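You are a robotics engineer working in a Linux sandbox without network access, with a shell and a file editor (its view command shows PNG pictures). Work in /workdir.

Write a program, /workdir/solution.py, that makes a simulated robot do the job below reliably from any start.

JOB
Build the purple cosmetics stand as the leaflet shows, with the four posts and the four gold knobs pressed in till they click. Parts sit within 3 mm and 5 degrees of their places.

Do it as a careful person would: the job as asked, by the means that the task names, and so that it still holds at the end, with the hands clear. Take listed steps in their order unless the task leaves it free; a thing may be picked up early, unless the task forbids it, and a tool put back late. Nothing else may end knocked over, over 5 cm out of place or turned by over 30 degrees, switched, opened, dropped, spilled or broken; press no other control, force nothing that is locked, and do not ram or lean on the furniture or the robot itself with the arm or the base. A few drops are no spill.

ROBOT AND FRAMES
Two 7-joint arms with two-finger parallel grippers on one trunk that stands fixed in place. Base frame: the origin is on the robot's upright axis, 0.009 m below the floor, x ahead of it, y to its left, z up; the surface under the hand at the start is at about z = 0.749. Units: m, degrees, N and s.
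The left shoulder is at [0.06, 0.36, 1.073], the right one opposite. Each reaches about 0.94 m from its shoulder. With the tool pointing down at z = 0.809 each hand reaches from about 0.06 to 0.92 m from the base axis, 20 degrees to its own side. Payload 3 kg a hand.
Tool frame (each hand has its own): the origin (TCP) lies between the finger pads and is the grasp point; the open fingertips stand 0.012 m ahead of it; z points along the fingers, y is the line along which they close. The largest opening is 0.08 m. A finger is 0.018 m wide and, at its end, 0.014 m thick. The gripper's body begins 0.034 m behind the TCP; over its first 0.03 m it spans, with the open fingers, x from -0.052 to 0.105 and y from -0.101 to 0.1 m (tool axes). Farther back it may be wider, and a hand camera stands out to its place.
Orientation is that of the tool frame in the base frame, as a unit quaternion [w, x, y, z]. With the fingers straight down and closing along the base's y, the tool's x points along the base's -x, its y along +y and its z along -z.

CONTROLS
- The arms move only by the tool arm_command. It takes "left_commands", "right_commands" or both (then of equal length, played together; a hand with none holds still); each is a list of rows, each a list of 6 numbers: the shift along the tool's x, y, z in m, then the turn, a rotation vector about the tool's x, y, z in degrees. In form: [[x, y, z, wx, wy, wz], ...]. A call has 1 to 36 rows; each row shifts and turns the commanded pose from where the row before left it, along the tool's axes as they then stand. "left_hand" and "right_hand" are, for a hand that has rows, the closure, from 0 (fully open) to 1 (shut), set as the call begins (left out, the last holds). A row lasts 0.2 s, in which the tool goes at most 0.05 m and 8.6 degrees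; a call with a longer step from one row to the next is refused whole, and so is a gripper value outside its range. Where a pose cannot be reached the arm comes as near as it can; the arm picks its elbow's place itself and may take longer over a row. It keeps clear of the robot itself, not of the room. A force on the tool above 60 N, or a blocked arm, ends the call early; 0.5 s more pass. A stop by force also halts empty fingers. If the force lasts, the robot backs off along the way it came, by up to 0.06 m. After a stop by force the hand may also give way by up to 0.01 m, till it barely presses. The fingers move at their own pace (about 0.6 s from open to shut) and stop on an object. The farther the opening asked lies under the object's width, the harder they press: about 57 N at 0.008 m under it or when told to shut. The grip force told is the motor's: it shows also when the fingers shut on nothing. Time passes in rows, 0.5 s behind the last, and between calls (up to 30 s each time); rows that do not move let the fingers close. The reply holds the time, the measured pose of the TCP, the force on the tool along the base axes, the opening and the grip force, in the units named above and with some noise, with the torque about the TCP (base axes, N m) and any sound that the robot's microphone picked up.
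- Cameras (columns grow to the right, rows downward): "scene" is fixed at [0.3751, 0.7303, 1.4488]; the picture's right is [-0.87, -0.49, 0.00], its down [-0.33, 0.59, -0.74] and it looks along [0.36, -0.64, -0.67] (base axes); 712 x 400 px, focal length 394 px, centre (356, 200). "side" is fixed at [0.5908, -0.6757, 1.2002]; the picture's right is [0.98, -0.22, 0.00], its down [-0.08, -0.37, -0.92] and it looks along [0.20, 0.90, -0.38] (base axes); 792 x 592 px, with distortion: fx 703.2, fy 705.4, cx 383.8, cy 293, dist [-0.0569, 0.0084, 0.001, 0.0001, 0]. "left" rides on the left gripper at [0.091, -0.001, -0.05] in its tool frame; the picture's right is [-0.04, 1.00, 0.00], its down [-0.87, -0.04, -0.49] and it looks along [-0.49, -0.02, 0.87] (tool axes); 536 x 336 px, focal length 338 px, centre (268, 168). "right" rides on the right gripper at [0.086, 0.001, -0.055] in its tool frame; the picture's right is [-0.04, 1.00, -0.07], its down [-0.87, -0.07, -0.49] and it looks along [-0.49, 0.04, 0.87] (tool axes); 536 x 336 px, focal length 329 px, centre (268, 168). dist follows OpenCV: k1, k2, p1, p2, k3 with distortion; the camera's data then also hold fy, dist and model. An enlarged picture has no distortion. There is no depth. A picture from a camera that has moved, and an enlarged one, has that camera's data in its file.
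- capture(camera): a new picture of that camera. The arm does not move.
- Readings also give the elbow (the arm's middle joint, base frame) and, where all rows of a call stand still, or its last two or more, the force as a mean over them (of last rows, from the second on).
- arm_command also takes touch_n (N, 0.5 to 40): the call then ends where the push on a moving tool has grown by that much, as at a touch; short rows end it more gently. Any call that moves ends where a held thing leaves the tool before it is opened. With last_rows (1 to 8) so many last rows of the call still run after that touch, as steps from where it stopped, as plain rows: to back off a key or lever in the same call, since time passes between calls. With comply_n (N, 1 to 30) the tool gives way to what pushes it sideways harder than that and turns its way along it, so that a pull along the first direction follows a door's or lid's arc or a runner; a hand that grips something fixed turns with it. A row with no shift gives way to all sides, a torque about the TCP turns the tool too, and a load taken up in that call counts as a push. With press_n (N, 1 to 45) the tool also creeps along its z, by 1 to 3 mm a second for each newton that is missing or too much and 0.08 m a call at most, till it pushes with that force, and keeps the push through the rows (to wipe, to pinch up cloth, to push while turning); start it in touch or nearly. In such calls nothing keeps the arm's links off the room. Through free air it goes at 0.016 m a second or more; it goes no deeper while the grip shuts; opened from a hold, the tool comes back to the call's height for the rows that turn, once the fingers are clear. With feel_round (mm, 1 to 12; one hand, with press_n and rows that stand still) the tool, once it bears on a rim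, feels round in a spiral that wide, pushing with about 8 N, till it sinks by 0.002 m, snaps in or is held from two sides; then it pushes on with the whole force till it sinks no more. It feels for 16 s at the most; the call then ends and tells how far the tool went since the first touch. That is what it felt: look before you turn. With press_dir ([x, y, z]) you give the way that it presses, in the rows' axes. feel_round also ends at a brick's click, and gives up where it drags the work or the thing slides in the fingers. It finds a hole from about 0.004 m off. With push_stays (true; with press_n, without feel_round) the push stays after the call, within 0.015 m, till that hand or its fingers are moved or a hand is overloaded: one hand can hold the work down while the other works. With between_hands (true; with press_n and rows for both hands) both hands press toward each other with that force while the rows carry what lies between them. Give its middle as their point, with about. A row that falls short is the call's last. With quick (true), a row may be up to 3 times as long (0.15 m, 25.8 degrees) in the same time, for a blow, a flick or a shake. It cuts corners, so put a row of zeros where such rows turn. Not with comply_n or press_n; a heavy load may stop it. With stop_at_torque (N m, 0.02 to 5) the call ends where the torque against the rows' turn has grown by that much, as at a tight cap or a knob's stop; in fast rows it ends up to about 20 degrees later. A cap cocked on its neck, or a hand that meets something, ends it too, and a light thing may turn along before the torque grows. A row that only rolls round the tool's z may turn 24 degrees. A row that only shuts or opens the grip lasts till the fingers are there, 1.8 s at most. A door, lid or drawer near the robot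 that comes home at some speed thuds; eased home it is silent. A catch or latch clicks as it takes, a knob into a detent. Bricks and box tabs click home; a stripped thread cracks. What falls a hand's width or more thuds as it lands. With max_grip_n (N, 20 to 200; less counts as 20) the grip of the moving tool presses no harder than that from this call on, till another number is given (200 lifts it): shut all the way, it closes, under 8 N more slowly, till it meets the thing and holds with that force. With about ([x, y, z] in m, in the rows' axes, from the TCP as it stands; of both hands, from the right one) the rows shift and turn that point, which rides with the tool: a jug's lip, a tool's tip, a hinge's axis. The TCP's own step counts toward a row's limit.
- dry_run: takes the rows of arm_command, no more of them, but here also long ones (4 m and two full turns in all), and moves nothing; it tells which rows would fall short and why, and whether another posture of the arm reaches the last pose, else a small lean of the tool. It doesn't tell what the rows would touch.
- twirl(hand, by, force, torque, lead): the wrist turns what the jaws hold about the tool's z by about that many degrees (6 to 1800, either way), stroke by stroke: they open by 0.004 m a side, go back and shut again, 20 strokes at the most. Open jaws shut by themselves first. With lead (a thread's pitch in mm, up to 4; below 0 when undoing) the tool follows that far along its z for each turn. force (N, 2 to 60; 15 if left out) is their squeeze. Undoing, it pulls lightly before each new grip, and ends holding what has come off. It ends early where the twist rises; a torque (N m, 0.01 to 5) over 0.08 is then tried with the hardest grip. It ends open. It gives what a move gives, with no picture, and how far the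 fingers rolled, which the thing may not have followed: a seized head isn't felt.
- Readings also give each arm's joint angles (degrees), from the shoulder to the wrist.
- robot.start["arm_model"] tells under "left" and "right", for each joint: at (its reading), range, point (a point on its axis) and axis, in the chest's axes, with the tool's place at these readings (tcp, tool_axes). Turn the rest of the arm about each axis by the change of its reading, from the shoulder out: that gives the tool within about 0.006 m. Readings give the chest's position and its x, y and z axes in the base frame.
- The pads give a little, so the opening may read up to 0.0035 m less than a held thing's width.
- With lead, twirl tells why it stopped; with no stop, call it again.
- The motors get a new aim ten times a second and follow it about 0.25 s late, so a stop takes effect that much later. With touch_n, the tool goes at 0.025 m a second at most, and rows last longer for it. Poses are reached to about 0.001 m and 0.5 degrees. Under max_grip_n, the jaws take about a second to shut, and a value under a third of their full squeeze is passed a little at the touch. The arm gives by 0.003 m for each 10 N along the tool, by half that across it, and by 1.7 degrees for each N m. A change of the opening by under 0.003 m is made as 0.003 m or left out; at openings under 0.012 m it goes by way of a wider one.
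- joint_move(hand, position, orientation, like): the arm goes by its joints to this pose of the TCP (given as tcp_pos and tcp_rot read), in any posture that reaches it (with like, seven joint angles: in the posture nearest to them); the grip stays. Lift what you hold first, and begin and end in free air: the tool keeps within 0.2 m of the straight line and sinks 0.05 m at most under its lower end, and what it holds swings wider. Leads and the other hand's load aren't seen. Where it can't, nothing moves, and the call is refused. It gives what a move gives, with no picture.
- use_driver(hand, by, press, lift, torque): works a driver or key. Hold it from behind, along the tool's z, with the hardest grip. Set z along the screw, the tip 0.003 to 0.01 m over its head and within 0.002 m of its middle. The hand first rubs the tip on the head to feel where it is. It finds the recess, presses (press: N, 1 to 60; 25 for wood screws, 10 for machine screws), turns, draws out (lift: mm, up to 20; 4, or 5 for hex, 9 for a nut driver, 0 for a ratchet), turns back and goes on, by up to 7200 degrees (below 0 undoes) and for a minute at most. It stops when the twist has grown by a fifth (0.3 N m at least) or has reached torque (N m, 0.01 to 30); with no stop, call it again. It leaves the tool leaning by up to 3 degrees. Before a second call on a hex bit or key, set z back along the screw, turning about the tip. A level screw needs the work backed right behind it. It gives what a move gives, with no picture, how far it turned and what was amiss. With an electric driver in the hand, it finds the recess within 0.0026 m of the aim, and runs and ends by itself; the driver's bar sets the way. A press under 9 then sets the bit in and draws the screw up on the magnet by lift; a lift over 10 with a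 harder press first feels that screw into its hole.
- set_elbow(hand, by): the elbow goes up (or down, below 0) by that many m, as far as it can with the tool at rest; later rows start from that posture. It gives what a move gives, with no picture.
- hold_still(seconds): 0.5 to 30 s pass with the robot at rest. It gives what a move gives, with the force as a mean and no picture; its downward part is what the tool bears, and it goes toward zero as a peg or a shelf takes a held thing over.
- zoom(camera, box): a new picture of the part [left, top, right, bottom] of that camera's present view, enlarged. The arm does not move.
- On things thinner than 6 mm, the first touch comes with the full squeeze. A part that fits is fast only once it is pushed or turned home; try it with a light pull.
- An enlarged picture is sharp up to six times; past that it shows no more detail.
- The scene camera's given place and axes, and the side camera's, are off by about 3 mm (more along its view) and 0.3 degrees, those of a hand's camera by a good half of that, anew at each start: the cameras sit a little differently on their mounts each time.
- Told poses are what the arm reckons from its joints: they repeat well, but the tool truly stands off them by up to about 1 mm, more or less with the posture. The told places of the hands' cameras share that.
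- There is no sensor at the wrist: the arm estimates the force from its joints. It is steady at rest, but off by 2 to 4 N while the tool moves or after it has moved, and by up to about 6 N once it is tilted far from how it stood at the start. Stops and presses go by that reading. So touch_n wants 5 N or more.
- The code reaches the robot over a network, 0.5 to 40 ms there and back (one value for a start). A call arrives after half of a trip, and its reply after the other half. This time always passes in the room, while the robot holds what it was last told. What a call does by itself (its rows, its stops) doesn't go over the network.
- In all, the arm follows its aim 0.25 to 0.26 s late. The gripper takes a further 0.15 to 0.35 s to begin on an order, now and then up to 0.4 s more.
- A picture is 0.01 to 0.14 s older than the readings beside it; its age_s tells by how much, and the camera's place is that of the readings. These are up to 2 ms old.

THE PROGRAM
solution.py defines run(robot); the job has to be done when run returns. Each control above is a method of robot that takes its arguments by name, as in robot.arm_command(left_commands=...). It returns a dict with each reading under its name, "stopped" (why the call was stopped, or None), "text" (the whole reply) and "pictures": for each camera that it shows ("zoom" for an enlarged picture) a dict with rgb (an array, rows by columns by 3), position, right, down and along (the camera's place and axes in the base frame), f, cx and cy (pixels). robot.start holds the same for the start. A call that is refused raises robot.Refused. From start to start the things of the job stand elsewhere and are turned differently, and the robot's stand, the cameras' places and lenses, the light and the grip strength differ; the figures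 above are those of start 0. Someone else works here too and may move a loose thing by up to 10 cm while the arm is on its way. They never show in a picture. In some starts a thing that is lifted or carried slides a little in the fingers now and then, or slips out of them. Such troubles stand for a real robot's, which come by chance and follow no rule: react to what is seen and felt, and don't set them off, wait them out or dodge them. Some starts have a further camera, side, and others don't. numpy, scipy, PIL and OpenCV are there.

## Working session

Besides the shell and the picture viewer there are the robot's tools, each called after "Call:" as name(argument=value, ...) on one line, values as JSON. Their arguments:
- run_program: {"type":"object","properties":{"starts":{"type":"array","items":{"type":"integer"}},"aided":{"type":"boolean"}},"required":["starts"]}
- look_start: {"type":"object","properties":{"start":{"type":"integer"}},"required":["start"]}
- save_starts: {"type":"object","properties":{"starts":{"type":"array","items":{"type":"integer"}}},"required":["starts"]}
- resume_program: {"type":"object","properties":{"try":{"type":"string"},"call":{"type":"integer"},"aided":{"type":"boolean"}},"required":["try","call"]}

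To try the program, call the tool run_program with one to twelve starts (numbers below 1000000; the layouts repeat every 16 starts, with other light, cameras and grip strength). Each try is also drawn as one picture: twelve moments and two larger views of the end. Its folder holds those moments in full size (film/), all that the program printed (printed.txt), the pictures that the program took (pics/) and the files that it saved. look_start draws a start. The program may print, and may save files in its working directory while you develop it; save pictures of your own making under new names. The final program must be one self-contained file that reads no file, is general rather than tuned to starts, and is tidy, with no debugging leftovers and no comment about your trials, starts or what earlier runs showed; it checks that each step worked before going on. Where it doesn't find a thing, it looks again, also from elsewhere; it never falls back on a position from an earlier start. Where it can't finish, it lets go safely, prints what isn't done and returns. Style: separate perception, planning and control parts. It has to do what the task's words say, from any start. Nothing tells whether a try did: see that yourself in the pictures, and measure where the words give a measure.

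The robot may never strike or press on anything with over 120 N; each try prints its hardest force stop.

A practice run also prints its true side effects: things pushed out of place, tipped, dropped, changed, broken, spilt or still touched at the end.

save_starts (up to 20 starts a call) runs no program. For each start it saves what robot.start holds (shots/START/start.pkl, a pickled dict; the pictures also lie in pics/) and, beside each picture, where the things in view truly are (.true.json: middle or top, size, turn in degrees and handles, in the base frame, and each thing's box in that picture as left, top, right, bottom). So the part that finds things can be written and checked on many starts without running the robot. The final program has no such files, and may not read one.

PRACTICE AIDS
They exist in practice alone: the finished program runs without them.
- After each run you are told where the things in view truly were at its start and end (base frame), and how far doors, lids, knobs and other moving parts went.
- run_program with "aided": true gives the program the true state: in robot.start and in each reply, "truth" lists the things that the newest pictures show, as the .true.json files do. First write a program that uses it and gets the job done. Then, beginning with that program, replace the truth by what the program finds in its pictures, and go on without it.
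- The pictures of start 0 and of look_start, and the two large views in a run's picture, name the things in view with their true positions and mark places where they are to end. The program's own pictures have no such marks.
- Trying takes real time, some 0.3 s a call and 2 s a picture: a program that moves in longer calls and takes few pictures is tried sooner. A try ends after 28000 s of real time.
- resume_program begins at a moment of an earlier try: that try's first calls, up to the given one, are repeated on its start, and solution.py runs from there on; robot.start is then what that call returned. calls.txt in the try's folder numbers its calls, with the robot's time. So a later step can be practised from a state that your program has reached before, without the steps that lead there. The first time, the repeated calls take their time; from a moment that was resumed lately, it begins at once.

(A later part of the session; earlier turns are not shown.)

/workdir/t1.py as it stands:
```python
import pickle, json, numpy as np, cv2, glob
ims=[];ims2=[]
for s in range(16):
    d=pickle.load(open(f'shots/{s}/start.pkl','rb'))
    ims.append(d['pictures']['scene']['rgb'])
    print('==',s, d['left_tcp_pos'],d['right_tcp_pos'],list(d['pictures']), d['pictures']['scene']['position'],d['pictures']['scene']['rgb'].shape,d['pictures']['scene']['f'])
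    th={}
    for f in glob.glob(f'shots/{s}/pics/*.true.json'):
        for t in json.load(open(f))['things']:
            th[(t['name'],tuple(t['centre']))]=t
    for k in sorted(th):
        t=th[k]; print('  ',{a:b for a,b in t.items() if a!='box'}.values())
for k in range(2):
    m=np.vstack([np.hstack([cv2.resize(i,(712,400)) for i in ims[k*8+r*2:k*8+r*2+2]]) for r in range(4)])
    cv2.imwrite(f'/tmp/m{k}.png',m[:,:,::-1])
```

View /tmp/m0.png

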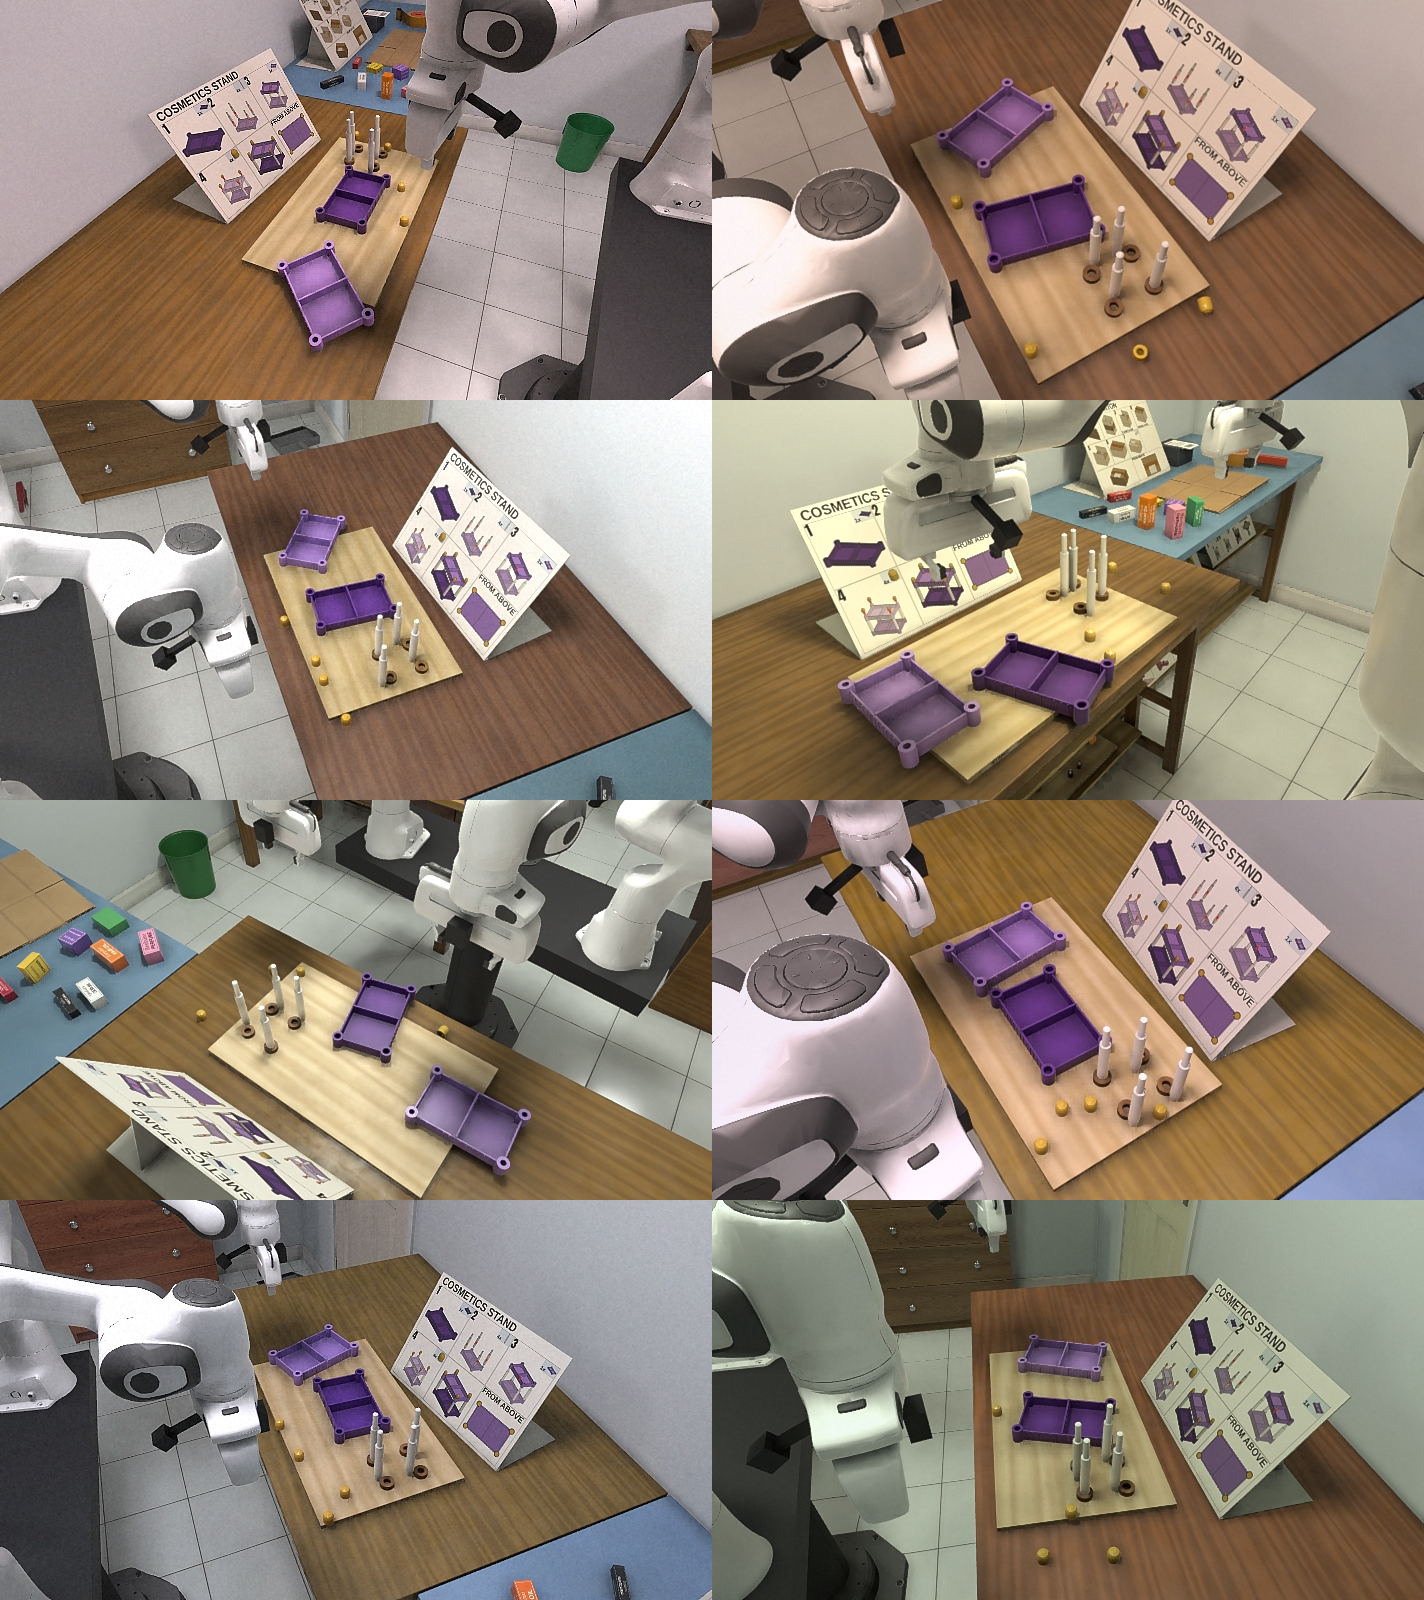

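View /tmp/m1.png

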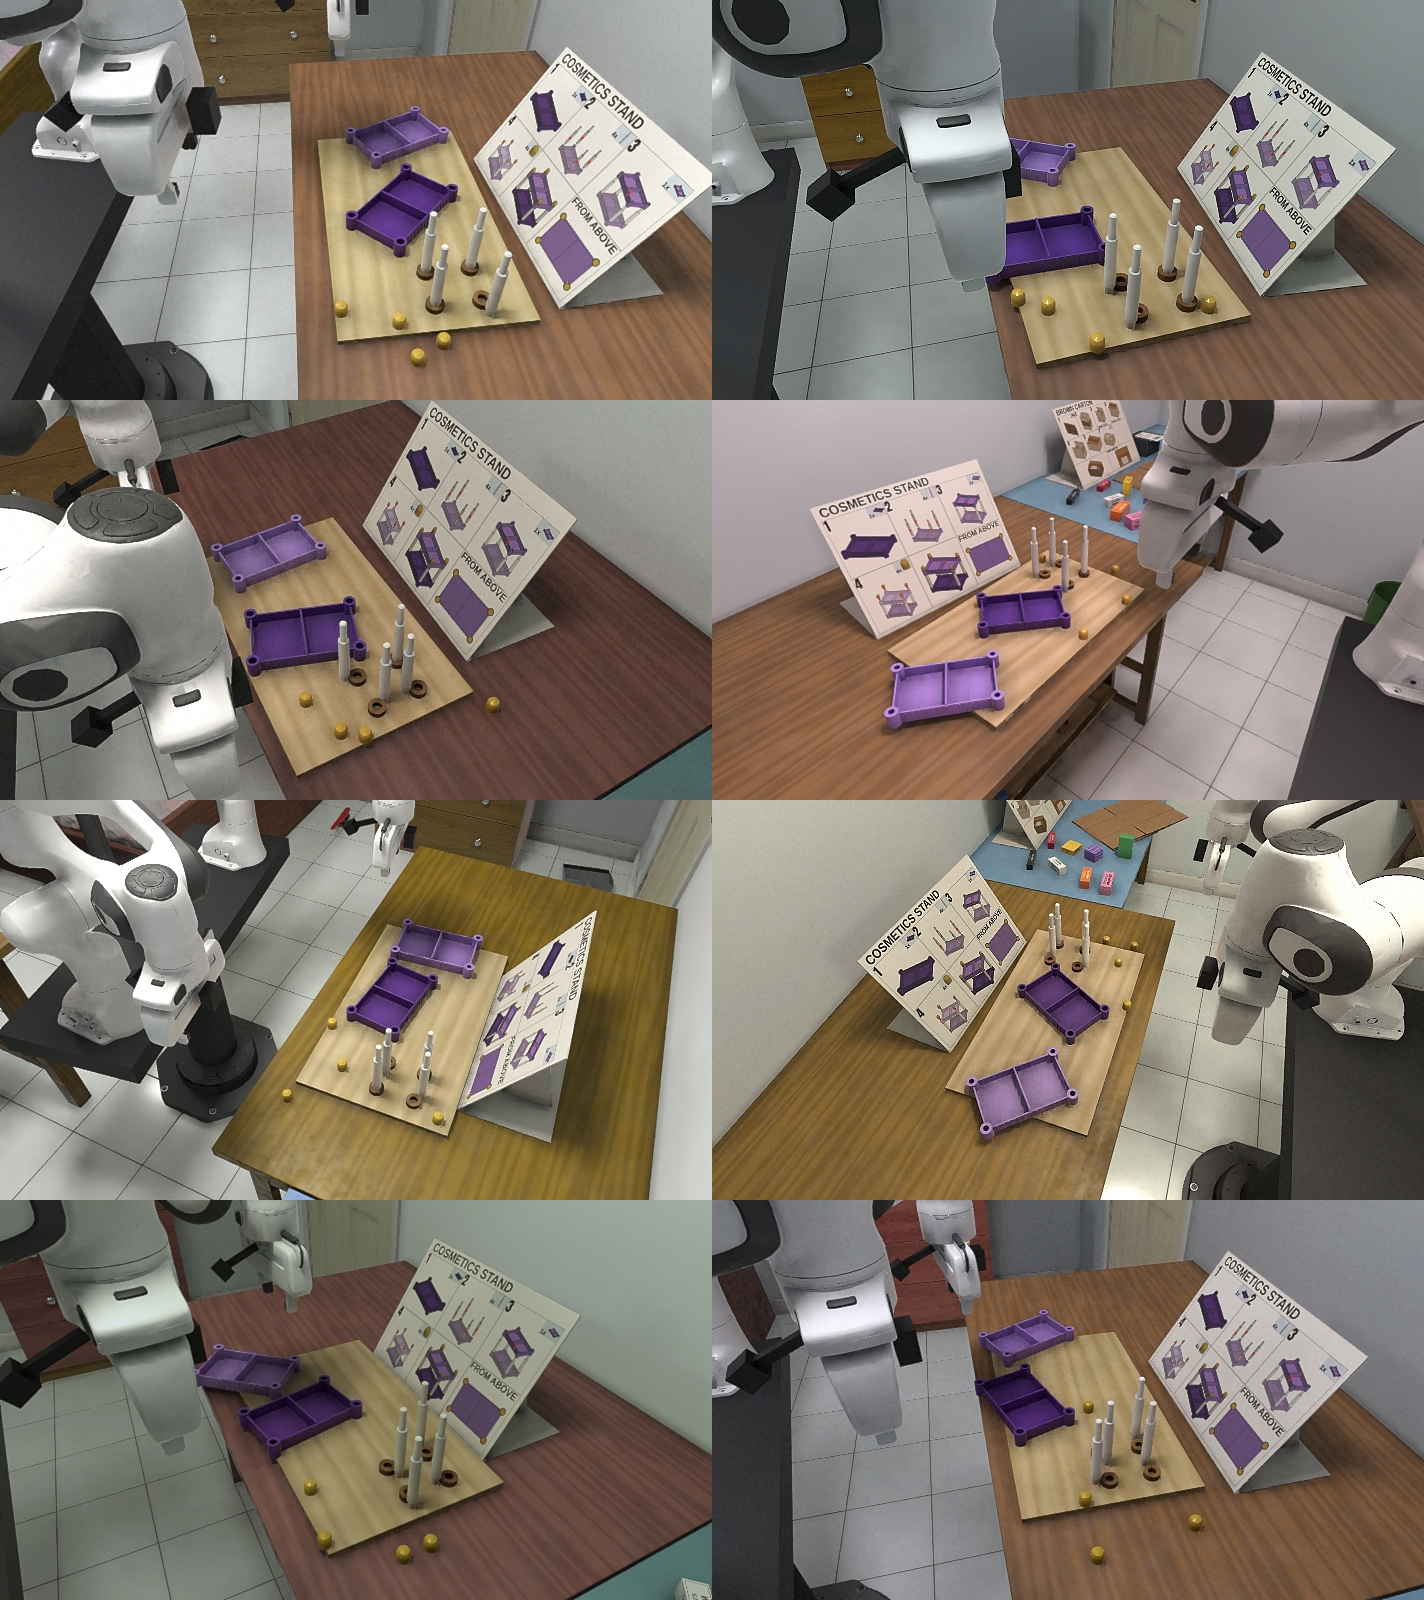

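```bash
cd /workdir; python3 t1.py | sed 's/dict_values//' | cut -c1-150 | tail -n +98 | sed "s/, /,/g"
```

```text
== 8 [0.6486,0.2123,1.0512] [0.4712,-0.2182,1.0983] ['scene','right','left','side'] [ 0.648  -0.6347  1.4082] (400,712,3) 475.6
   (['bottom shelf',[0.767,0.058,0.767],[0.212,0.136,0.032],50.0,0,[0.751,0.783]])
   (['post knob',[0.639,-0.176,0.763],[0.022,0.022,0.024],110.0,0,[0.751,0.775]])
   (['post knob',[0.731,-0.202,0.763],[0.022,0.022,0.024],-40.0,0,[0.751,0.775]])
   (['post knob',[0.754,-0.259,0.749],[0.022,0.022,0.024],-165.0,0,[0.737,0.761]])
   (['post knob',[0.799,-0.232,0.749],[0.022,0.022,0.024],-70.0,0,[0.737,0.761]])
   (['stand board',[0.776,0.059,0.75],[0.551,0.331,0.026],-86.0,0,[0.737,0.763]])
   (['stand post',[0.788,-0.101,0.825],[0.018,0.018,0.148],58.0,0,[0.751,0.899]])
   (['stand post',[0.794,-0.171,0.825],[0.018,0.018,0.148],67.0,0,[0.751,0.899]])
   (['stand post',[0.868,-0.095,0.825],[0.018,0.018,0.148],-106.0,0,[0.751,0.899]])
   (['stand post',[0.881,-0.189,0.825],[0.018,0.018,0.148],156.0,0,[0.751,0.899]])
   (['top shelf',[0.779,0.306,0.767],[0.212,0.135,0.032],29.0,0,[0.751,0.783]])
== 9 [0.4832,0.044,1.0246] [0.451,-0.4572,1.0843] ['scene','right','left','side'] [ 0.4181 -0.8389  1.3757] (400,712,3) 549.5
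   (['bottom shelf',[0.621,-0.102,0.775],[0.22,0.141,0.033],-4.0,0,[0.759,0.792]])
   (['post knob',[0.547,-0.216,0.771],[0.023,0.023,0.025],-129.0,0,[0.759,0.784]])
   (['post knob',[0.586,-0.249,0.771],[0.023,0.023,0.025],50.0,0,[0.759,0.784]])
   (['post knob',[0.632,-0.343,0.771],[0.023,0.023,0.025],78.0,0,[0.759,0.784]])
   (['post knob',[0.824,-0.326,0.771],[0.023,0.023,0.025],162.0,0,[0.759,0.784]])
   (['stand board',[0.724,-0.065,0.758],[0.571,0.343,0.027],-92.0,0,[0.744,0.771]])
   (['stand post',[0.692,-0.24,0.836],[0.019,0.019,0.154],58.0,0,[0.759,0.913]])
   (['stand post',[0.695,-0.32,0.836],[0.019,0.019,0.154],-125.0,0,[0.759,0.913]])
   (['stand post',[0.797,-0.307,0.836],[0.019,0.019,0.154],-89.0,0,[0.759,0.913]])
   (['stand post',[0.8,-0.235,0.836],[0.019,0.019,0.154],-25.0,0,[0.759,0.913]])
   (['top shelf',[0.662,0.211,0.775],[0.22,0.14,0.033],143.0,0,[0.759,0.792]])
== 10 [0.4783,0.083,1.0025] [0.4842,-0.3033,1.0002] ['scene','right','left','side'] [ 0.5143 -0.6377  1.5098] (400,712,3) 549.5
   (['bottom shelf',[0.667,-0.019,0.764],[0.204,0.131,0.031],-12.0,0,[0.748,0.779]])
   (['post knob',[0.627,-0.145,0.76],[0.021,0.021,0.023],108.0,0,[0.748,0.771]])
   (['post knob',[0.659,-0.22,0.76],[0.021,0.021,0.023],-94.0,0,[0.748,0.771]])
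   (['post knob',[0.691,-0.241,0.76],[0.021,0.021,0.023],-65.0,0,[0.748,0.771]])
   (['post knob',[0.907,-0.262,0.746],[0.021,0.021,0.023],-129.0,0,[0.735,0.758]])
   (['stand board',[0.707,0.019,0.747],[0.53,0.318,0.025],-84.0,0,[0.735,0.76]])
   (['stand post',[0.703,-0.125,0.82],[0.017,0.017,0.143],98.0,0,[0.748,0.891]])
   (['stand post',[0.746,-0.188,0.82],[0.017,0.017,0.143],61.0,0,[0.748,0.891]])
   (['stand post',[0.786,-0.187,0.82],[0.017,0.017,0.143],138.0,0,[0.748,0.891]])
   (['stand post',[0.799,-0.127,0.82],[0.017,0.017,0.143],43.0,0,[0.748,0.891]])
   (['top shelf',[0.672,0.219,0.764],[0.204,0.13,0.031],-170.0,0,[0.748,0.779]])
== 11 [0.4073,0.0549,1.081] [0.5402,-0.3352,1.0691] ['scene','right','left','side'] [0.2534 0.5508 1.3831] (400,712,3) 438.3
   (['bottom shelf',[0.784,-0.051,0.761],[0.205,0.132,0.031],-135.0,0,[0.746,0.777]])
   (['post knob',[0.611,-0.233,0.757],[0.021,0.021,0.023],-154.0,0,[0.746,0.769]])
   (['post knob',[0.628,-0.068,0.757],[0.021,0.021,0.023],153.0,0,[0.746,0.769]])
   (['post knob',[0.707,-0.352,0.744],[0.021,0.021,0.023],87.0,0,[0.732,0.755]])
   (['post knob',[0.891,-0.267,0.757],[0.021,0.021,0.023],-71.0,0,[0.746,0.769]])
   (['stand post',[0.759,-0.187,0.817],[0.017,0.017,0.143],77.0,0,[0.746,0.889]])
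   (['stand post',[0.761,-0.277,0.817],[0.017,0.017,0.143],60.0,0,[0.746,0.889]])
   (['stand post',[0.854,-0.264,0.817],[0.017,0.017,0.143],-64.0,0,[0.746,0.889]])
   (['stand post',[0.859,-0.195,0.817],[0.017,0.017,0.143],-126.0,0,[0.746,0.889]])
   (['top shelf',[0.753,0.211,0.761],[0.205,0.131,0.031],47.0,0,[0.746,0.777]])
== 12 [0.619,0.0159,1.0446] [0.404,-0.519,1.0307] ['scene','right','left','side'] [ 0.8401 -1.0377  1.7555] (400,712,3) 549.5
   (['bottom shelf',[0.681,-0.157,0.779],[0.217,0.139,0.033],-106.0,0,[0.763,0.796]])
   (['perfume box',[0.671,-0.747,0.768],[0.09,0.038,0.038],-144.0,90,[0.749,0.787]])
   (['post knob',[0.528,-0.473,0.761],[0.023,0.023,0.025],133.0,0,[0.749,0.773]])
   (['post knob',[0.563,-0.269,0.775],[0.023,0.023,0.025],41.0,0,[0.763,0.788]])
   (['post knob',[0.62,-0.376,0.775],[0.023,0.023,0.025],-65.0,0,[0.763,0.788]])
   (['post knob',[0.843,-0.446,0.775],[0.023,0.023,0.025],-111.0,0,[0.763,0.788]])
   (['stand board',[0.733,-0.175,0.762],[0.564,0.338,0.027],-97.0,0,[0.749,0.775]])
   (['stand post',[0.706,-0.409,0.839],[0.018,0.018,0.152],83.0,0,[0.763,0.915]])
   (['stand post',[0.715,-0.365,0.839],[0.018,0.018,0.152],-140.0,0,[0.763,0.915]])
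   (['stand post',[0.796,-0.348,0.839],[0.018,0.018,0.152],-83.0,0,[0.763,0.915]])
   (['stand post',[0.8,-0.4,0.839],[0.018,0.018,0.152],36.0,0,[0.763,0.915]])
   (['top shelf',[0.749,0.047,0.779],[0.217,0.138,0.033],-4.0,0,[0.763,0.796]])
== 13 [0.4066,0.0567,1.0885] [0.4705,-0.3841,1.0246] ['scene','right','left','side'] [0.496  0.5073 1.5944] (400,712,3) 402.7
   (['bottom shelf',[0.744,-0.098,0.771],[0.218,0.14,0.033],-29.0,0,[0.755,0.787]])
   (['post knob',[0.584,-0.149,0.767],[0.023,0.023,0.025],28.0,0,[0.755,0.779]])
   (['post knob',[0.624,-0.383,0.753],[0.023,0.023,0.025],133.0,0,[0.74,0.765]])
   (['post knob',[0.647,-0.29,0.767],[0.023,0.023,0.025],174.0,0,[0.755,0.779]])
   (['post knob',[0.708,-0.377,0.753],[0.023,0.023,0.025],-172.0,0,[0.74,0.765]])
   (['stand post',[0.734,-0.251,0.831],[0.018,0.018,0.152],-8.0,0,[0.755,0.907]])
   (['stand post',[0.754,-0.307,0.831],[0.018,0.018,0.152],52.0,0,[0.755,0.907]])
   (['stand post',[0.835,-0.26,0.831],[0.018,0.018,0.152],-114.0,0,[0.755,0.907]])
   (['stand post',[0.836,-0.305,0.831],[0.018,0.018,0.152],-108.0,0,[0.755,0.907]])
   (['top shelf',[0.737,0.168,0.771],[0.218,0.138,0.033],-136.0,0,[0.755,0.787]])
== 14 [0.687,0.0272,1.0036] [0.3996,-0.3268,1.0946] ['scene','right','left','side'] [ 0.3548 -0.7331  1.3782] (400,712,3) 496.4
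   (['bottom shelf',[0.685,-0.033,0.776],[0.212,0.136,0.032],-175.0,0,[0.76,0.792]])
   (['post knob',[0.574,-0.315,0.772],[0.022,0.022,0.024],-111.0,0,[0.76,0.784]])
   (['post knob',[0.607,-0.21,0.772],[0.022,0.022,0.024],108.0,0,[0.76,0.784]])
   (['post knob',[0.664,-0.392,0.758],[0.022,0.022,0.024],34.0,0,[0.746,0.77]])
   (['post knob',[0.71,-0.398,0.758],[0.022,0.022,0.024],-174.0,0,[0.746,0.77]])
   (['stand board',[0.763,-0.08,0.759],[0.549,0.329,0.026],-96.0,0,[0.746,0.772]])
   (['stand leaflet',[1.026,-0.11,0.878],[0.42,0.193,0.265],-96.0,0,[0.746,1.011]])
   (['stand post',[0.729,-0.328,0.834],[0.018,0.018,0.148],76.0,0,[0.76,0.907]])
   (['stand post',[0.753,-0.262,0.834],[0.018,0.018,0.148],21.0,0,[0.76,0.907]])
   (['stand post',[0.795,-0.308,0.834],[0.018,0.018,0.148],20.0,0,[0.76,0.907]])
   (['stand post',[0.827,-0.224,0.834],[0.018,0.018,0.148],131.0,0,[0.76,0.907]])
   (['top shelf',[0.654,0.169,0.776],[0.212,0.135,0.032],-48.0,0,[0.76,0.792]])
== 15 [0.5446,0.0068,0.997] [0.3714,-0.3665,1.0786] ['scene','right','left','side'] [ 0.3858 -0.792   1.3865] (400,712,3) 472.9
   (['bottom shelf',[0.629,-0.061,0.769],[0.208,0.133,0.031],97.0,0,[0.753,0.785]])
   (['post knob',[0.607,-0.436,0.751],[0.022,0.022,0.024],51.0,0,[0.74,0.763]])
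   (['post knob',[0.633,-0.34,0.765],[0.022,0.022,0.024],-89.0,0,[0.753,0.777]])
   (['post knob',[0.748,-0.128,0.765],[0.022,0.022,0.024],-174.0,0,[0.753,0.777]])
   (['post knob',[0.778,-0.45,0.751],[0.022,0.022,0.024],-6.0,0,[0.74,0.763]])
   (['stand board',[0.74,-0.099,0.752],[0.539,0.323,0.025],-102.0,0,[0.74,0.765]])
   (['stand post',[0.67,-0.308,0.826],[0.018,0.018,0.145],-22.0,0,[0.753,0.898]])
   (['stand post',[0.709,-0.277,0.826],[0.018,0.018,0.145],-135.0,0,[0.753,0.898]])
   (['stand post',[0.772,-0.307,0.826],[0.018,0.018,0.145],147.0,0,[0.753,0.898]])
   (['stand post',[0.791,-0.241,0.826],[0.018,0.018,0.145],160.0,0,[0.753,0.898]])
   (['top shelf',[0.73,0.177,0.769],[0.208,0.132,0.031],-167.0,0,[0.753,0.785]])
```

Call:
save_starts(starts=[16,17,18,19,20,21,22,23,24,25,26,27,28,29,30,31,33,36,49,52])

```text
shots/16: start.pkl, pics/000_scene.true.json, pics/000_right.true.json, pics/000_left.true.json, pics/000_side.true.json
shots/17: start.pkl, pics/000_scene.true.json, pics/000_right.true.json, pics/000_left.true.json, pics/000_side.true.json
shots/18: start.pkl, pics/000_scene.true.json, pics/000_right.true.json, pics/000_left.true.json, pics/000_side.true.json
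shots/19: start.pkl, pics/000_scene.true.json, pics/000_right.true.json, pics/000_left.true.json, pics/000_side.true.json
shots/20: start.pkl, pics/000_scene.true.json, pics/000_right.true.json, pics/000_left.true.json, pics/000_side.true.json
shots/21: start.pkl, pics/000_scene.true.json, pics/000_right.true.json, pics/000_left.true.json, pics/000_side.true.json
shots/22: start.pkl, pics/000_scene.true.json, pics/000_right.true.json, pics/000_left.true.json, pics/000_side.true.json
shots/23: start.pkl, pics/000_scene.true.json, pics/000_right.true.json, pics/000_left.true.json, pics/000_side.true.json
shots/24: start.pkl, pics/000_scene.true.json, pics/000_right.true.json, pics/000_left.true.json, pics/000_side.true.json
shots/25: start.pkl, pics/000_scene.true.json, pics/000_right.true.json, pics/000_left.true.json, pics/000_side.true.json
shots/26: start.pkl, pics/000_scene.true.json, pics/000_right.true.json, pics/000_left.true.json, pics/000_side.true.json
shots/27: start.pkl, pics/000_scene.true.json, pics/000_right.true.json, pics/000_left.true.json, pics/000_side.true.json
shots/28: start.pkl, pics/000_scene.true.json, pics/000_right.true.json, pics/000_left.true.json, pics/000_side.true.json
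shots/29: start.pkl, pics/000_scene.true.json, pics/000_right.true.json, pics/000_left.true.json, pics/000_side.true.json
shots/30: start.pkl, pics/000_scene.true.json, pics/000_right.true.json, pics/000_left.true.json, pics/000_side.true.json
shots/31: start.pkl, pics/000_scene.true.json, pics/000_right.true.json, pics/000_left.true.json, pics/000_side.true.json
shots/33: start.pkl, pics/000_scene.true.json, pics/000_right.true.json, pics/000_left.true.json, pics/000_side.true.json
shots/36: start.pkl, pics/000_scene.true.json, pics/000_right.true.json, pics/000_left.true.json, pics/000_side.true.json
shots/49: start.pkl, pics/000_scene.true.json, pics/000_right.true.json, pics/000_left.true.json, pics/000_side.true.json
start 52: the simulator could not run this start; take another
```

```bash
cd /workdir; cat > t2.py <<'E'
import pickle, json, numpy as np, cv2, glob,sys,os
def truth(s):
    th={}
    for f in glob.glob(f'shots/{s}/pics/*.true.json'):
        for t in json.load(open(f))['things']:
            th[(t['name'],tuple(t['centre']))]=t
    return [th[k] for k in sorted(th)]
if __name__=='__main__':
  for s in map(int,sys.argv[1:]):
    d=pickle.load(open(f'shots/{s}/start.pkl','rb'))
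    print('==',s, d['left_tcp_pos'],d['right_tcp_pos'],list(d['pictures']), d['pictures']['scene']['position'],d['pictures']['scene']['f'],d['pictures']['left']['f'],d['pictures']['right']['f'])
    for t in truth(s):
        print('  ',*[b for a,b in t.items() if a!='box'])
E
python3 t2.py 1 17 33 49 4 20 36
```

```text
== 1 [0.5446, 0.1179, 1.1007] [0.5068, -0.2411, 1.0308] ['scene', 'right', 'left', 'side'] [ 0.5626 -0.5111  1.6445] 549.5 322.5 316.7
   bottom shelf [0.727, 0.003, 0.781] [0.218, 0.14, 0.033] 174.0 0 [0.764, 0.797]
   post knob [0.603, 0.113, 0.777] [0.023, 0.023, 0.025] 137.0 0 [0.764, 0.789]
   post knob [0.625, -0.213, 0.777] [0.023, 0.023, 0.025] -77.0 0 [0.764, 0.789]
   post knob [0.784, -0.287, 0.762] [0.023, 0.023, 0.025] -29.0 180 [0.75, 0.775]
   post knob [0.926, -0.259, 0.761] [0.023, 0.023, 0.025] -16.0 90 [0.745, 0.777]
   stand board [0.756, 0.034, 0.763] [0.565, 0.339, 0.027] -84.0 0 [0.75, 0.777]
   stand post [0.787, -0.109, 0.84] [0.018, 0.018, 0.152] -15.0 0 [0.764, 0.916]
   stand post [0.791, -0.18, 0.84] [0.018, 0.018, 0.152] -59.0 0 [0.764, 0.916]
   stand post [0.83, -0.108, 0.84] [0.018, 0.018, 0.152] 179.0 0 [0.764, 0.916]
   stand post [0.861, -0.192, 0.84] [0.018, 0.018, 0.152] -56.0 0 [0.764, 0.916]
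   top shelf [0.737, 0.257, 0.781] [0.218, 0.138, 0.033] -153.0 0 [0.764, 0.797]
== 17 [0.6261, 0.178, 1.0595] [0.4962, -0.2604, 1.0251] ['scene', 'right', 'left', 'side'] [ 0.539  -0.7208  1.3938] 538.2 301.4 316.7
   bottom shelf [0.727, 0.003, 0.781] [0.218, 0.14, 0.033] 174.0 0 [0.764, 0.797]
   post knob [0.603, 0.113, 0.777] [0.023, 0.023, 0.025] 137.0 0 [0.764, 0.789]
   post knob [0.625, -0.213, 0.777] [0.023, 0.023, 0.025] -77.0 0 [0.764, 0.789]
   post knob [0.813, -0.298, 0.761] [0.023, 0.023, 0.025] 51.0 90 [0.748, 0.774]
   post knob [0.91, -0.265, 0.762] [0.023, 0.023, 0.025] -105.0 116 [0.744, 0.779]
   stand board [0.756, 0.034, 0.763] [0.565, 0.339, 0.027] -84.0 0 [0.75, 0.777]
   stand post [0.787, -0.109, 0.84] [0.018, 0.018, 0.152] -15.0 0 [0.764, 0.916]
   stand post [0.791, -0.18, 0.84] [0.018, 0.018, 0.152] -59.0 0 [0.764, 0.916]
   stand post [0.83, -0.108, 0.84] [0.018, 0.018, 0.152] 179.0 0 [0.764, 0.916]
   stand post [0.861, -0.192, 0.84] [0.018, 0.018, 0.152] -56.0 0 [0.764, 0.916]
   top shelf [0.737, 0.257, 0.781] [0.218, 0.138, 0.033] -153.0 0 [0.764, 0.797]
== 33 [0.6088, 0.1463, 1.0622] [0.5992, -0.3116, 1.0183] ['scene', 'right', 'left', 'side'] [ 0.663  -0.5894  1.5814] 511.9 286.5 330.3
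   bottom shelf [0.727, 0.003, 0.781] [0.218, 0.14, 0.033] 174.0 0 [0.764, 0.797]
   post knob [0.603, 0.113, 0.777] [0.023, 0.023, 0.025] 137.0 0 [0.764, 0.789]
   post knob [0.625, -0.213, 0.777] [0.023, 0.023, 0.025] -77.0 0 [0.764, 0.789]
   post knob [0.807, -0.317, 0.761] [0.023, 0.023, 0.025] 38.0 90 [0.748, 0.774]
   post knob [0.923, -0.259, 0.761] [0.023, 0.023, 0.025] -10.0 90 [0.745, 0.777]
   stand board [0.756, 0.034, 0.763] [0.565, 0.339, 0.027] -84.0 0 [0.75, 0.777]
   stand post [0.787, -0.109, 0.84] [0.018, 0.018, 0.152] -15.0 0 [0.764, 0.916]
   stand post [0.791, -0.18, 0.84] [0.018, 0.018, 0.152] -59.0 0 [0.764, 0.916]
   stand post [0.83, -0.108, 0.84] [0.018, 0.018, 0.152] 179.0 0 [0.764, 0.916]
   stand post [0.861, -0.192, 0.84] [0.018, 0.018, 0.152] -56.0 0 [0.764, 0.916]
   top shelf [0.737, 0.257, 0.781] [0.218, 0.138, 0.033] -153.0 0 [0.764, 0.797]
== 49 [0.5892, 0.2066, 1.0584] [0.5927, -0.345, 1.0959] ['scene', 'right', 'left', 'side'] [ 0.4673 -1.0737  1.5563] 549.5 338.5 278.2
   bottom shelf [0.727, 0.003, 0.781] [0.218, 0.14, 0.033] 174.0 0 [0.764, 0.797]
   post knob [0.603, 0.113, 0.777] [0.023, 0.023, 0.025] 137.0 0 [0.764, 0.789]
   post knob [0.625, -0.213, 0.777] [0.023, 0.023, 0.025] -77.0 0 [0.764, 0.789]
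   post knob [0.782, -0.263, 0.761] [0.023, 0.023, 0.025] 5.0 89 [0.745, 0.777]
   post knob [0.924, -0.31, 0.761] [0.023, 0.023, 0.025] -162.0 90 [0.745, 0.777]
   stand board [0.756, 0.034, 0.763] [0.565, 0.339, 0.027] -84.0 0 [0.75, 0.777]
   stand post [0.787, -0.109, 0.84] [0.018, 0.018, 0.152] -15.0 0 [0.764, 0.916]
   stand post [0.791, -0.18, 0.84] [0.018, 0.018, 0.152] -59.0 0 [0.764, 0.916]
   stand post [0.83, -0.108, 0.84] [0.018, 0.018, 0.152] 179.0 0 [0.764, 0.916]
   stand post [0.861, -0.192, 0.84] [0.018, 0.018, 0.152] -56.0 0 [0.764, 0.916]
   top shelf [0.737, 0.257, 0.781] [0.218, 0.138, 0.033] -153.0 0 [0.764, 0.797]
== 4 [0.5917, 0.1976, 1.0467] [0.568, -0.2627, 1.0223] ['scene', 'right', 'left', 'side'] [1.1369 0.4231 1.5976] 472.8 320.3 307.2
   bottom shelf [0.631, 0.05, 0.776] [0.2, 0.128, 0.03] -160.0 0 [0.761, 0.791]
   perfume box [0.821, -0.518, 0.767] [0.089, 0.038, 0.038] -114.0 90 [0.748, 0.786]
   post knob [0.557, 0.18, 0.758] [0.021, 0.021, 0.023] -88.0 90 [0.744, 0.772]
   post knob [0.641, -0.17, 0.772] [0.021, 0.021, 0.023] -163.0 0 [0.761, 0.784]
   post knob [0.674, -0.235, 0.759] [0.021, 0.021, 0.023] -33.0 0 [0.748, 0.771]
   post knob [0.871, -0.255, 0.759] [0.021, 0.021, 0.023] -111.0 0 [0.748, 0.771]
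   stand board [0.743, 0.074, 0.76] [0.519, 0.311, 0.025] -85.0 0 [0.748, 0.772]
   stand post [0.735, -0.073, 0.831] [0.017, 0.017, 0.14] 63.0 0 [0.761, 0.901]
   stand post [0.743, -0.131, 0.831] [0.017, 0.017, 0.14] 139.0 0 [0.761, 0.901]
   stand post [0.822, -0.157, 0.831] [0.017, 0.017, 0.14] -78.0 0 [0.761, 0.901]
   stand post [0.831, -0.07, 0.831] [0.017, 0.017, 0.14] 91.0 0 [0.761, 0.901]
   top shelf [0.706, 0.328, 0.776] [0.2, 0.127, 0.03] 98.0 0 [0.761, 0.791]
== 20 [0.6117, 0.186, 1.0096] [0.596, -0.3017, 1.023] ['scene', 'right', 'left', 'side'] [0.9617 0.5968 1.5834] 457.4 335.3 337.7
   bottom shelf [0.631, 0.05, 0.776] [0.2, 0.128, 0.03] -160.0 0 [0.761, 0.791]
   perfume box [0.821, -0.518, 0.767] [0.089, 0.038, 0.038] -114.0 90 [0.748, 0.786]
   post knob [0.553, 0.174, 0.758] [0.021, 0.021, 0.023] -101.0 90 [0.746, 0.77]
   post knob [0.641, -0.17, 0.772] [0.021, 0.021, 0.023] -163.0 0 [0.761, 0.784]
   post knob [0.674, -0.235, 0.759] [0.021, 0.021, 0.023] -33.0 0 [0.748, 0.771]
   post knob [0.871, -0.255, 0.759] [0.021, 0.021, 0.023] -111.0 0 [0.748, 0.771]
   stand board [0.743, 0.074, 0.76] [0.519, 0.311, 0.025] -85.0 0 [0.748, 0.772]
   stand post [0.735, -0.073, 0.831] [0.017, 0.017, 0.14] 63.0 0 [0.761, 0.901]
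   stand post [0.743, -0.131, 0.831] [0.017, 0.017, 0.14] 139.0 0 [0.761, 0.901]
   stand post [0.822, -0.157, 0.831] [0.017, 0.017, 0.14] -78.0 0 [0.761, 0.901]
   stand post [0.831, -0.07, 0.831] [0.017, 0.017, 0.14] 91.0 0 [0.761, 0.901]
   top shelf [0.706, 0.328, 0.776] [0.2, 0.127, 0.03] 98.0 0 [0.761, 0.791]
== 36 [0.533, 0.2302, 1.0266] [0.5353, -0.3181, 1.0638] ['scene', 'right', 'left', 'side'] [ 0.5861 -0.7241  1.36  ] 530.7 272.6 306.2
   bottom shelf [0.631, 0.05, 0.776] [0.2, 0.128, 0.03] -160.0 0 [0.761, 0.791]
   post knob [0.538, 0.173, 0.759] [0.021, 0.021, 0.023] -110.0 151 [0.742, 0.776]
   post knob [0.641, -0.171, 0.772] [0.021, 0.021, 0.023] -163.0 0 [0.761, 0.784]
   post knob [0.673, -0.235, 0.759] [0.021, 0.021, 0.023] -33.0 0 [0.748, 0.771]
   post knob [0.871, -0.255, 0.759] [0.021, 0.021, 0.023] -111.0 0 [0.748, 0.771]
   stand board [0.743, 0.074, 0.76] [0.519, 0.311, 0.025] -85.0 0 [0.748, 0.772]
   stand post [0.735, -0.073, 0.831] [0.017, 0.017, 0.14] 63.0 0 [0.761, 0.901]
   stand post [0.743, -0.131, 0.831] [0.017, 0.017, 0.14] 139.0 0 [0.761, 0.901]
   stand post [0.822, -0.157, 0.831] [0.017, 0.017, 0.14] -78.0 0 [0.761, 0.901]
   stand post [0.831, -0.07, 0.831] [0.017, 0.017, 0.14] 91.0 0 [0.761, 0.901]
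   top shelf [0.706, 0.328, 0.776] [0.2, 0.127, 0.03] 98.0 0 [0.761, 0.791]
```

```bash
cd /workdir; cat > solution.py <<'E'
import numpy as np, cv2, json
def sv(n,r,c='zoom'):
    cv2.imwrite(n+'.png', r['pictures'][c]['rgb'][:,:,::-1])
    p=r['pictures'][c]; print(n,{k:(v if k!='rgb' else v.shape) for k,v in p.items()})
def run(robot):
    print(robot.start.get('truth'))
    print([a for a in dir(robot) if not a.startswith('_')])
    r=robot.zoom(camera='side',box=[490,120,792,460]); sv('leaf',r); print(r['text']); print(r.keys())
    r=robot.zoom(camera='side',box=[390,295,560,520]); sv('posts',r)
    r=robot.zoom(camera='side',box=[300,305,460,435]); sv('shelf',r)
    r=robot.zoom(camera='scene',box=[140,40,330,230]); sv('leaf2',r)
    r=robot.zoom(camera='left',box=[0,0,536,336]); sv('lfull',r)
    r=robot.zoom(camera='left',box=[310,85,500,265]); sv('ltop',r)
    r=robot.zoom(camera='left',box=[390,80,446,130]); sv('lsock',r)
    r=robot.hold_still(seconds=1); print(r)
    r=robot.arm_command(left_commands=[[0,0,-0.01,0,0,0]]); print({k:v for k,v in r.items() if k!='pictures'}, list(r['pictures']))
    r=robot.dry_run(left_commands=[[-0.3,0,0.2,0,0,0],[-0.3,0,0,0,0,0]]); print(r)
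E
```

```text
(no output)
```

Call:
run_program(starts=[0], aided=true)

```text
start 0: the program ran to its end; ended at 3 s after 10 calls; force stops 0; side effects: none; picture: runs/003_start0/film.png
truly, at the start (base frame, m): bottom shelf middle [0.747, 0.086, 0.778], turned 98.0 degrees; top shelf middle [0.662, 0.363, 0.776], turned 146.0 degrees; stand post middle [0.767, -0.038, 0.833], turned 163.0 degrees; stand post middle [0.843, -0.051, 0.833], turned 30.0 degrees; stand post middle [0.784, -0.104, 0.833], turned -14.0 degrees; stand post middle [0.856, -0.09, 0.833], turned 120.0 degrees; post knob middle [0.775, -0.161, 0.774], turned 152.0 degrees; post knob middle [0.898, -0.189, 0.76], turned -170.0 degrees; post knob middle [0.604, 0.098, 0.774], turned -69.0 degrees; post knob middle [0.663, -0.014, 0.774], turned 154.0 degrees; stand board middle [0.748, 0.092, 0.761], turned -83.0 degrees
truly, at the end (base frame, m): bottom shelf middle [0.747, 0.086, 0.778], turned 98.0 degrees; top shelf middle [0.662, 0.363, 0.776], turned 146.0 degrees; stand post middle [0.767, -0.038, 0.833], turned 163.0 degrees; stand post middle [0.843, -0.051, 0.833], turned 30.0 degrees; stand post middle [0.784, -0.104, 0.833], turned -14.0 degrees; stand post middle [0.856, -0.09, 0.833], turned 120.0 degrees; post knob middle [0.775, -0.161, 0.774], turned 152.0 degrees; post knob middle [0.898, -0.189, 0.76], turned -170.0 degrees; post knob middle [0.604, 0.098, 0.774], turned -69.0 degrees; post knob middle [0.663, -0.014, 0.774], turned 154.0 degrees; stand board middle [0.748, 0.092, 0.761], turned -83.0 degrees
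: 'post knob', 'centre': [0.898, -0.189, 0.76], 'size': [0.021, 0.021, 0.023], 'yaw': -170.0, 'tilt': 0, 'foot_top_z': [0.749, 0.772]}, {'name': 'post knob', 'centre': [0.604, 0.098, 0.774], 'size': [0.021, 0.021, 0.023], 'yaw': -69.0, 'tilt': 0, 'foot_top_z': [0.762, 0.785]}, {'name': 'post knob', 'centre': [0.663, -0.014, 0.774], 'size': [0.021, 0.021, 0.023], 'yaw': 154.0, 'tilt': 0, 'foot_top_z': [0.762, 0.785]}, {'name': 'stand board', 'centre': [0.748, 0.092, 0.761], 'size': [0.527, 0.316, 0.025], 'yaw': -83.0, 'tilt': 0, 'foot_top_z': [0.749, 0.774]}]} []
{'stopped': None, 'text': 'left hand would fall short: row 2 (row 2: the arm is stretched; short by 0.267 m and 0.0 degrees; no clear posture reaches the last pose from here)', 'left hand would fall short': 'row 2 (row 2: the arm is stretched; short by 0.267 m and 0.0 degrees; no clear posture reaches the last pose from here)', 'truth': [{'name': 'bottom shelf', 'centre': [0.747, 0.086, 0.778], 'size': [0.203, 0.13, 0.031], 'yaw': 98.0, 'tilt': 0, 'foot_top_z': [0.762, 0.793]}, {'name': 'top shelf', 'centre': [0.662, 0.363, 0.776], 'size': [0.203, 0.129, 0.031], 'yaw': 146.0, 'tilt': 6, 'foot_top_z': [0.748, 0.804]}, {'name': 'stand post', 'centre': [0.767, -0.038, 0.833], 'size': [0.017, 0.017, 0.142], 'yaw': 163.0, 'tilt': 0, 'foot_top_z': [0.762, 0.904]}, {'name': 'stand post', 'centre': [0.843, -0.051, 0.833], 'size': [0.017, 0.017, 0.142], 'yaw': 30.0, 'tilt': 0, 'foot_top_z': [0.762, 0.904]}, {'name': 'stand post', 'centre': [0.784, -0.104, 0.833], 'size': [0.017, 0.017, 0.142], 'yaw': -14.0, 'tilt': 0, 'foot_top_z': [0.762, 0.904]}, {'name': 'stand post', 'centre': [0.856, -0.09, 0.833], 'size': [0.017, 0.017, 0.142], 'yaw': 120.0, 'tilt': 0, 'foot_top_z': [0.762, 0.904]}, {'name': 'post knob', 'centre': [0.775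, -0.161, 0.774], 'size': [0.021, 0.021, 0.023], 'yaw': 152.0, 'tilt': 0, 'foot_top_z': [0.762, 0.785]}, {'name': 'post knob', 'centre': [0.898, -0.189, 0.76], 'size': [0.021, 0.021, 0.023], 'yaw': -170.0, 'tilt': 0, 'foot_top_z': [0.749, 0.772]}, {'name': 'post knob', 'centre': [0.604, 0.098, 0.774], 'size': [0.021, 0.021, 0.023], 'yaw': -69.0, 'tilt': 0, 'foot_top_z': [0.762, 0.785]}, {'name': 'post knob', 'centre': [0.663, -0.014, 0.774], 'size': [0.021, 0.021, 0.023], 'yaw': 154.0, 'tilt': 0, 'foot_top_z': [0.762, 0.785]}, {'name': 'stand board', 'centre': [0.748, 0.092, 0.761], 'size': [0.527, 0.316, 0.025], 'yaw': -83.0, 'tilt': 0, 'foot_top_z': [0.749, 0.774]}], 'pictures': {}}
```

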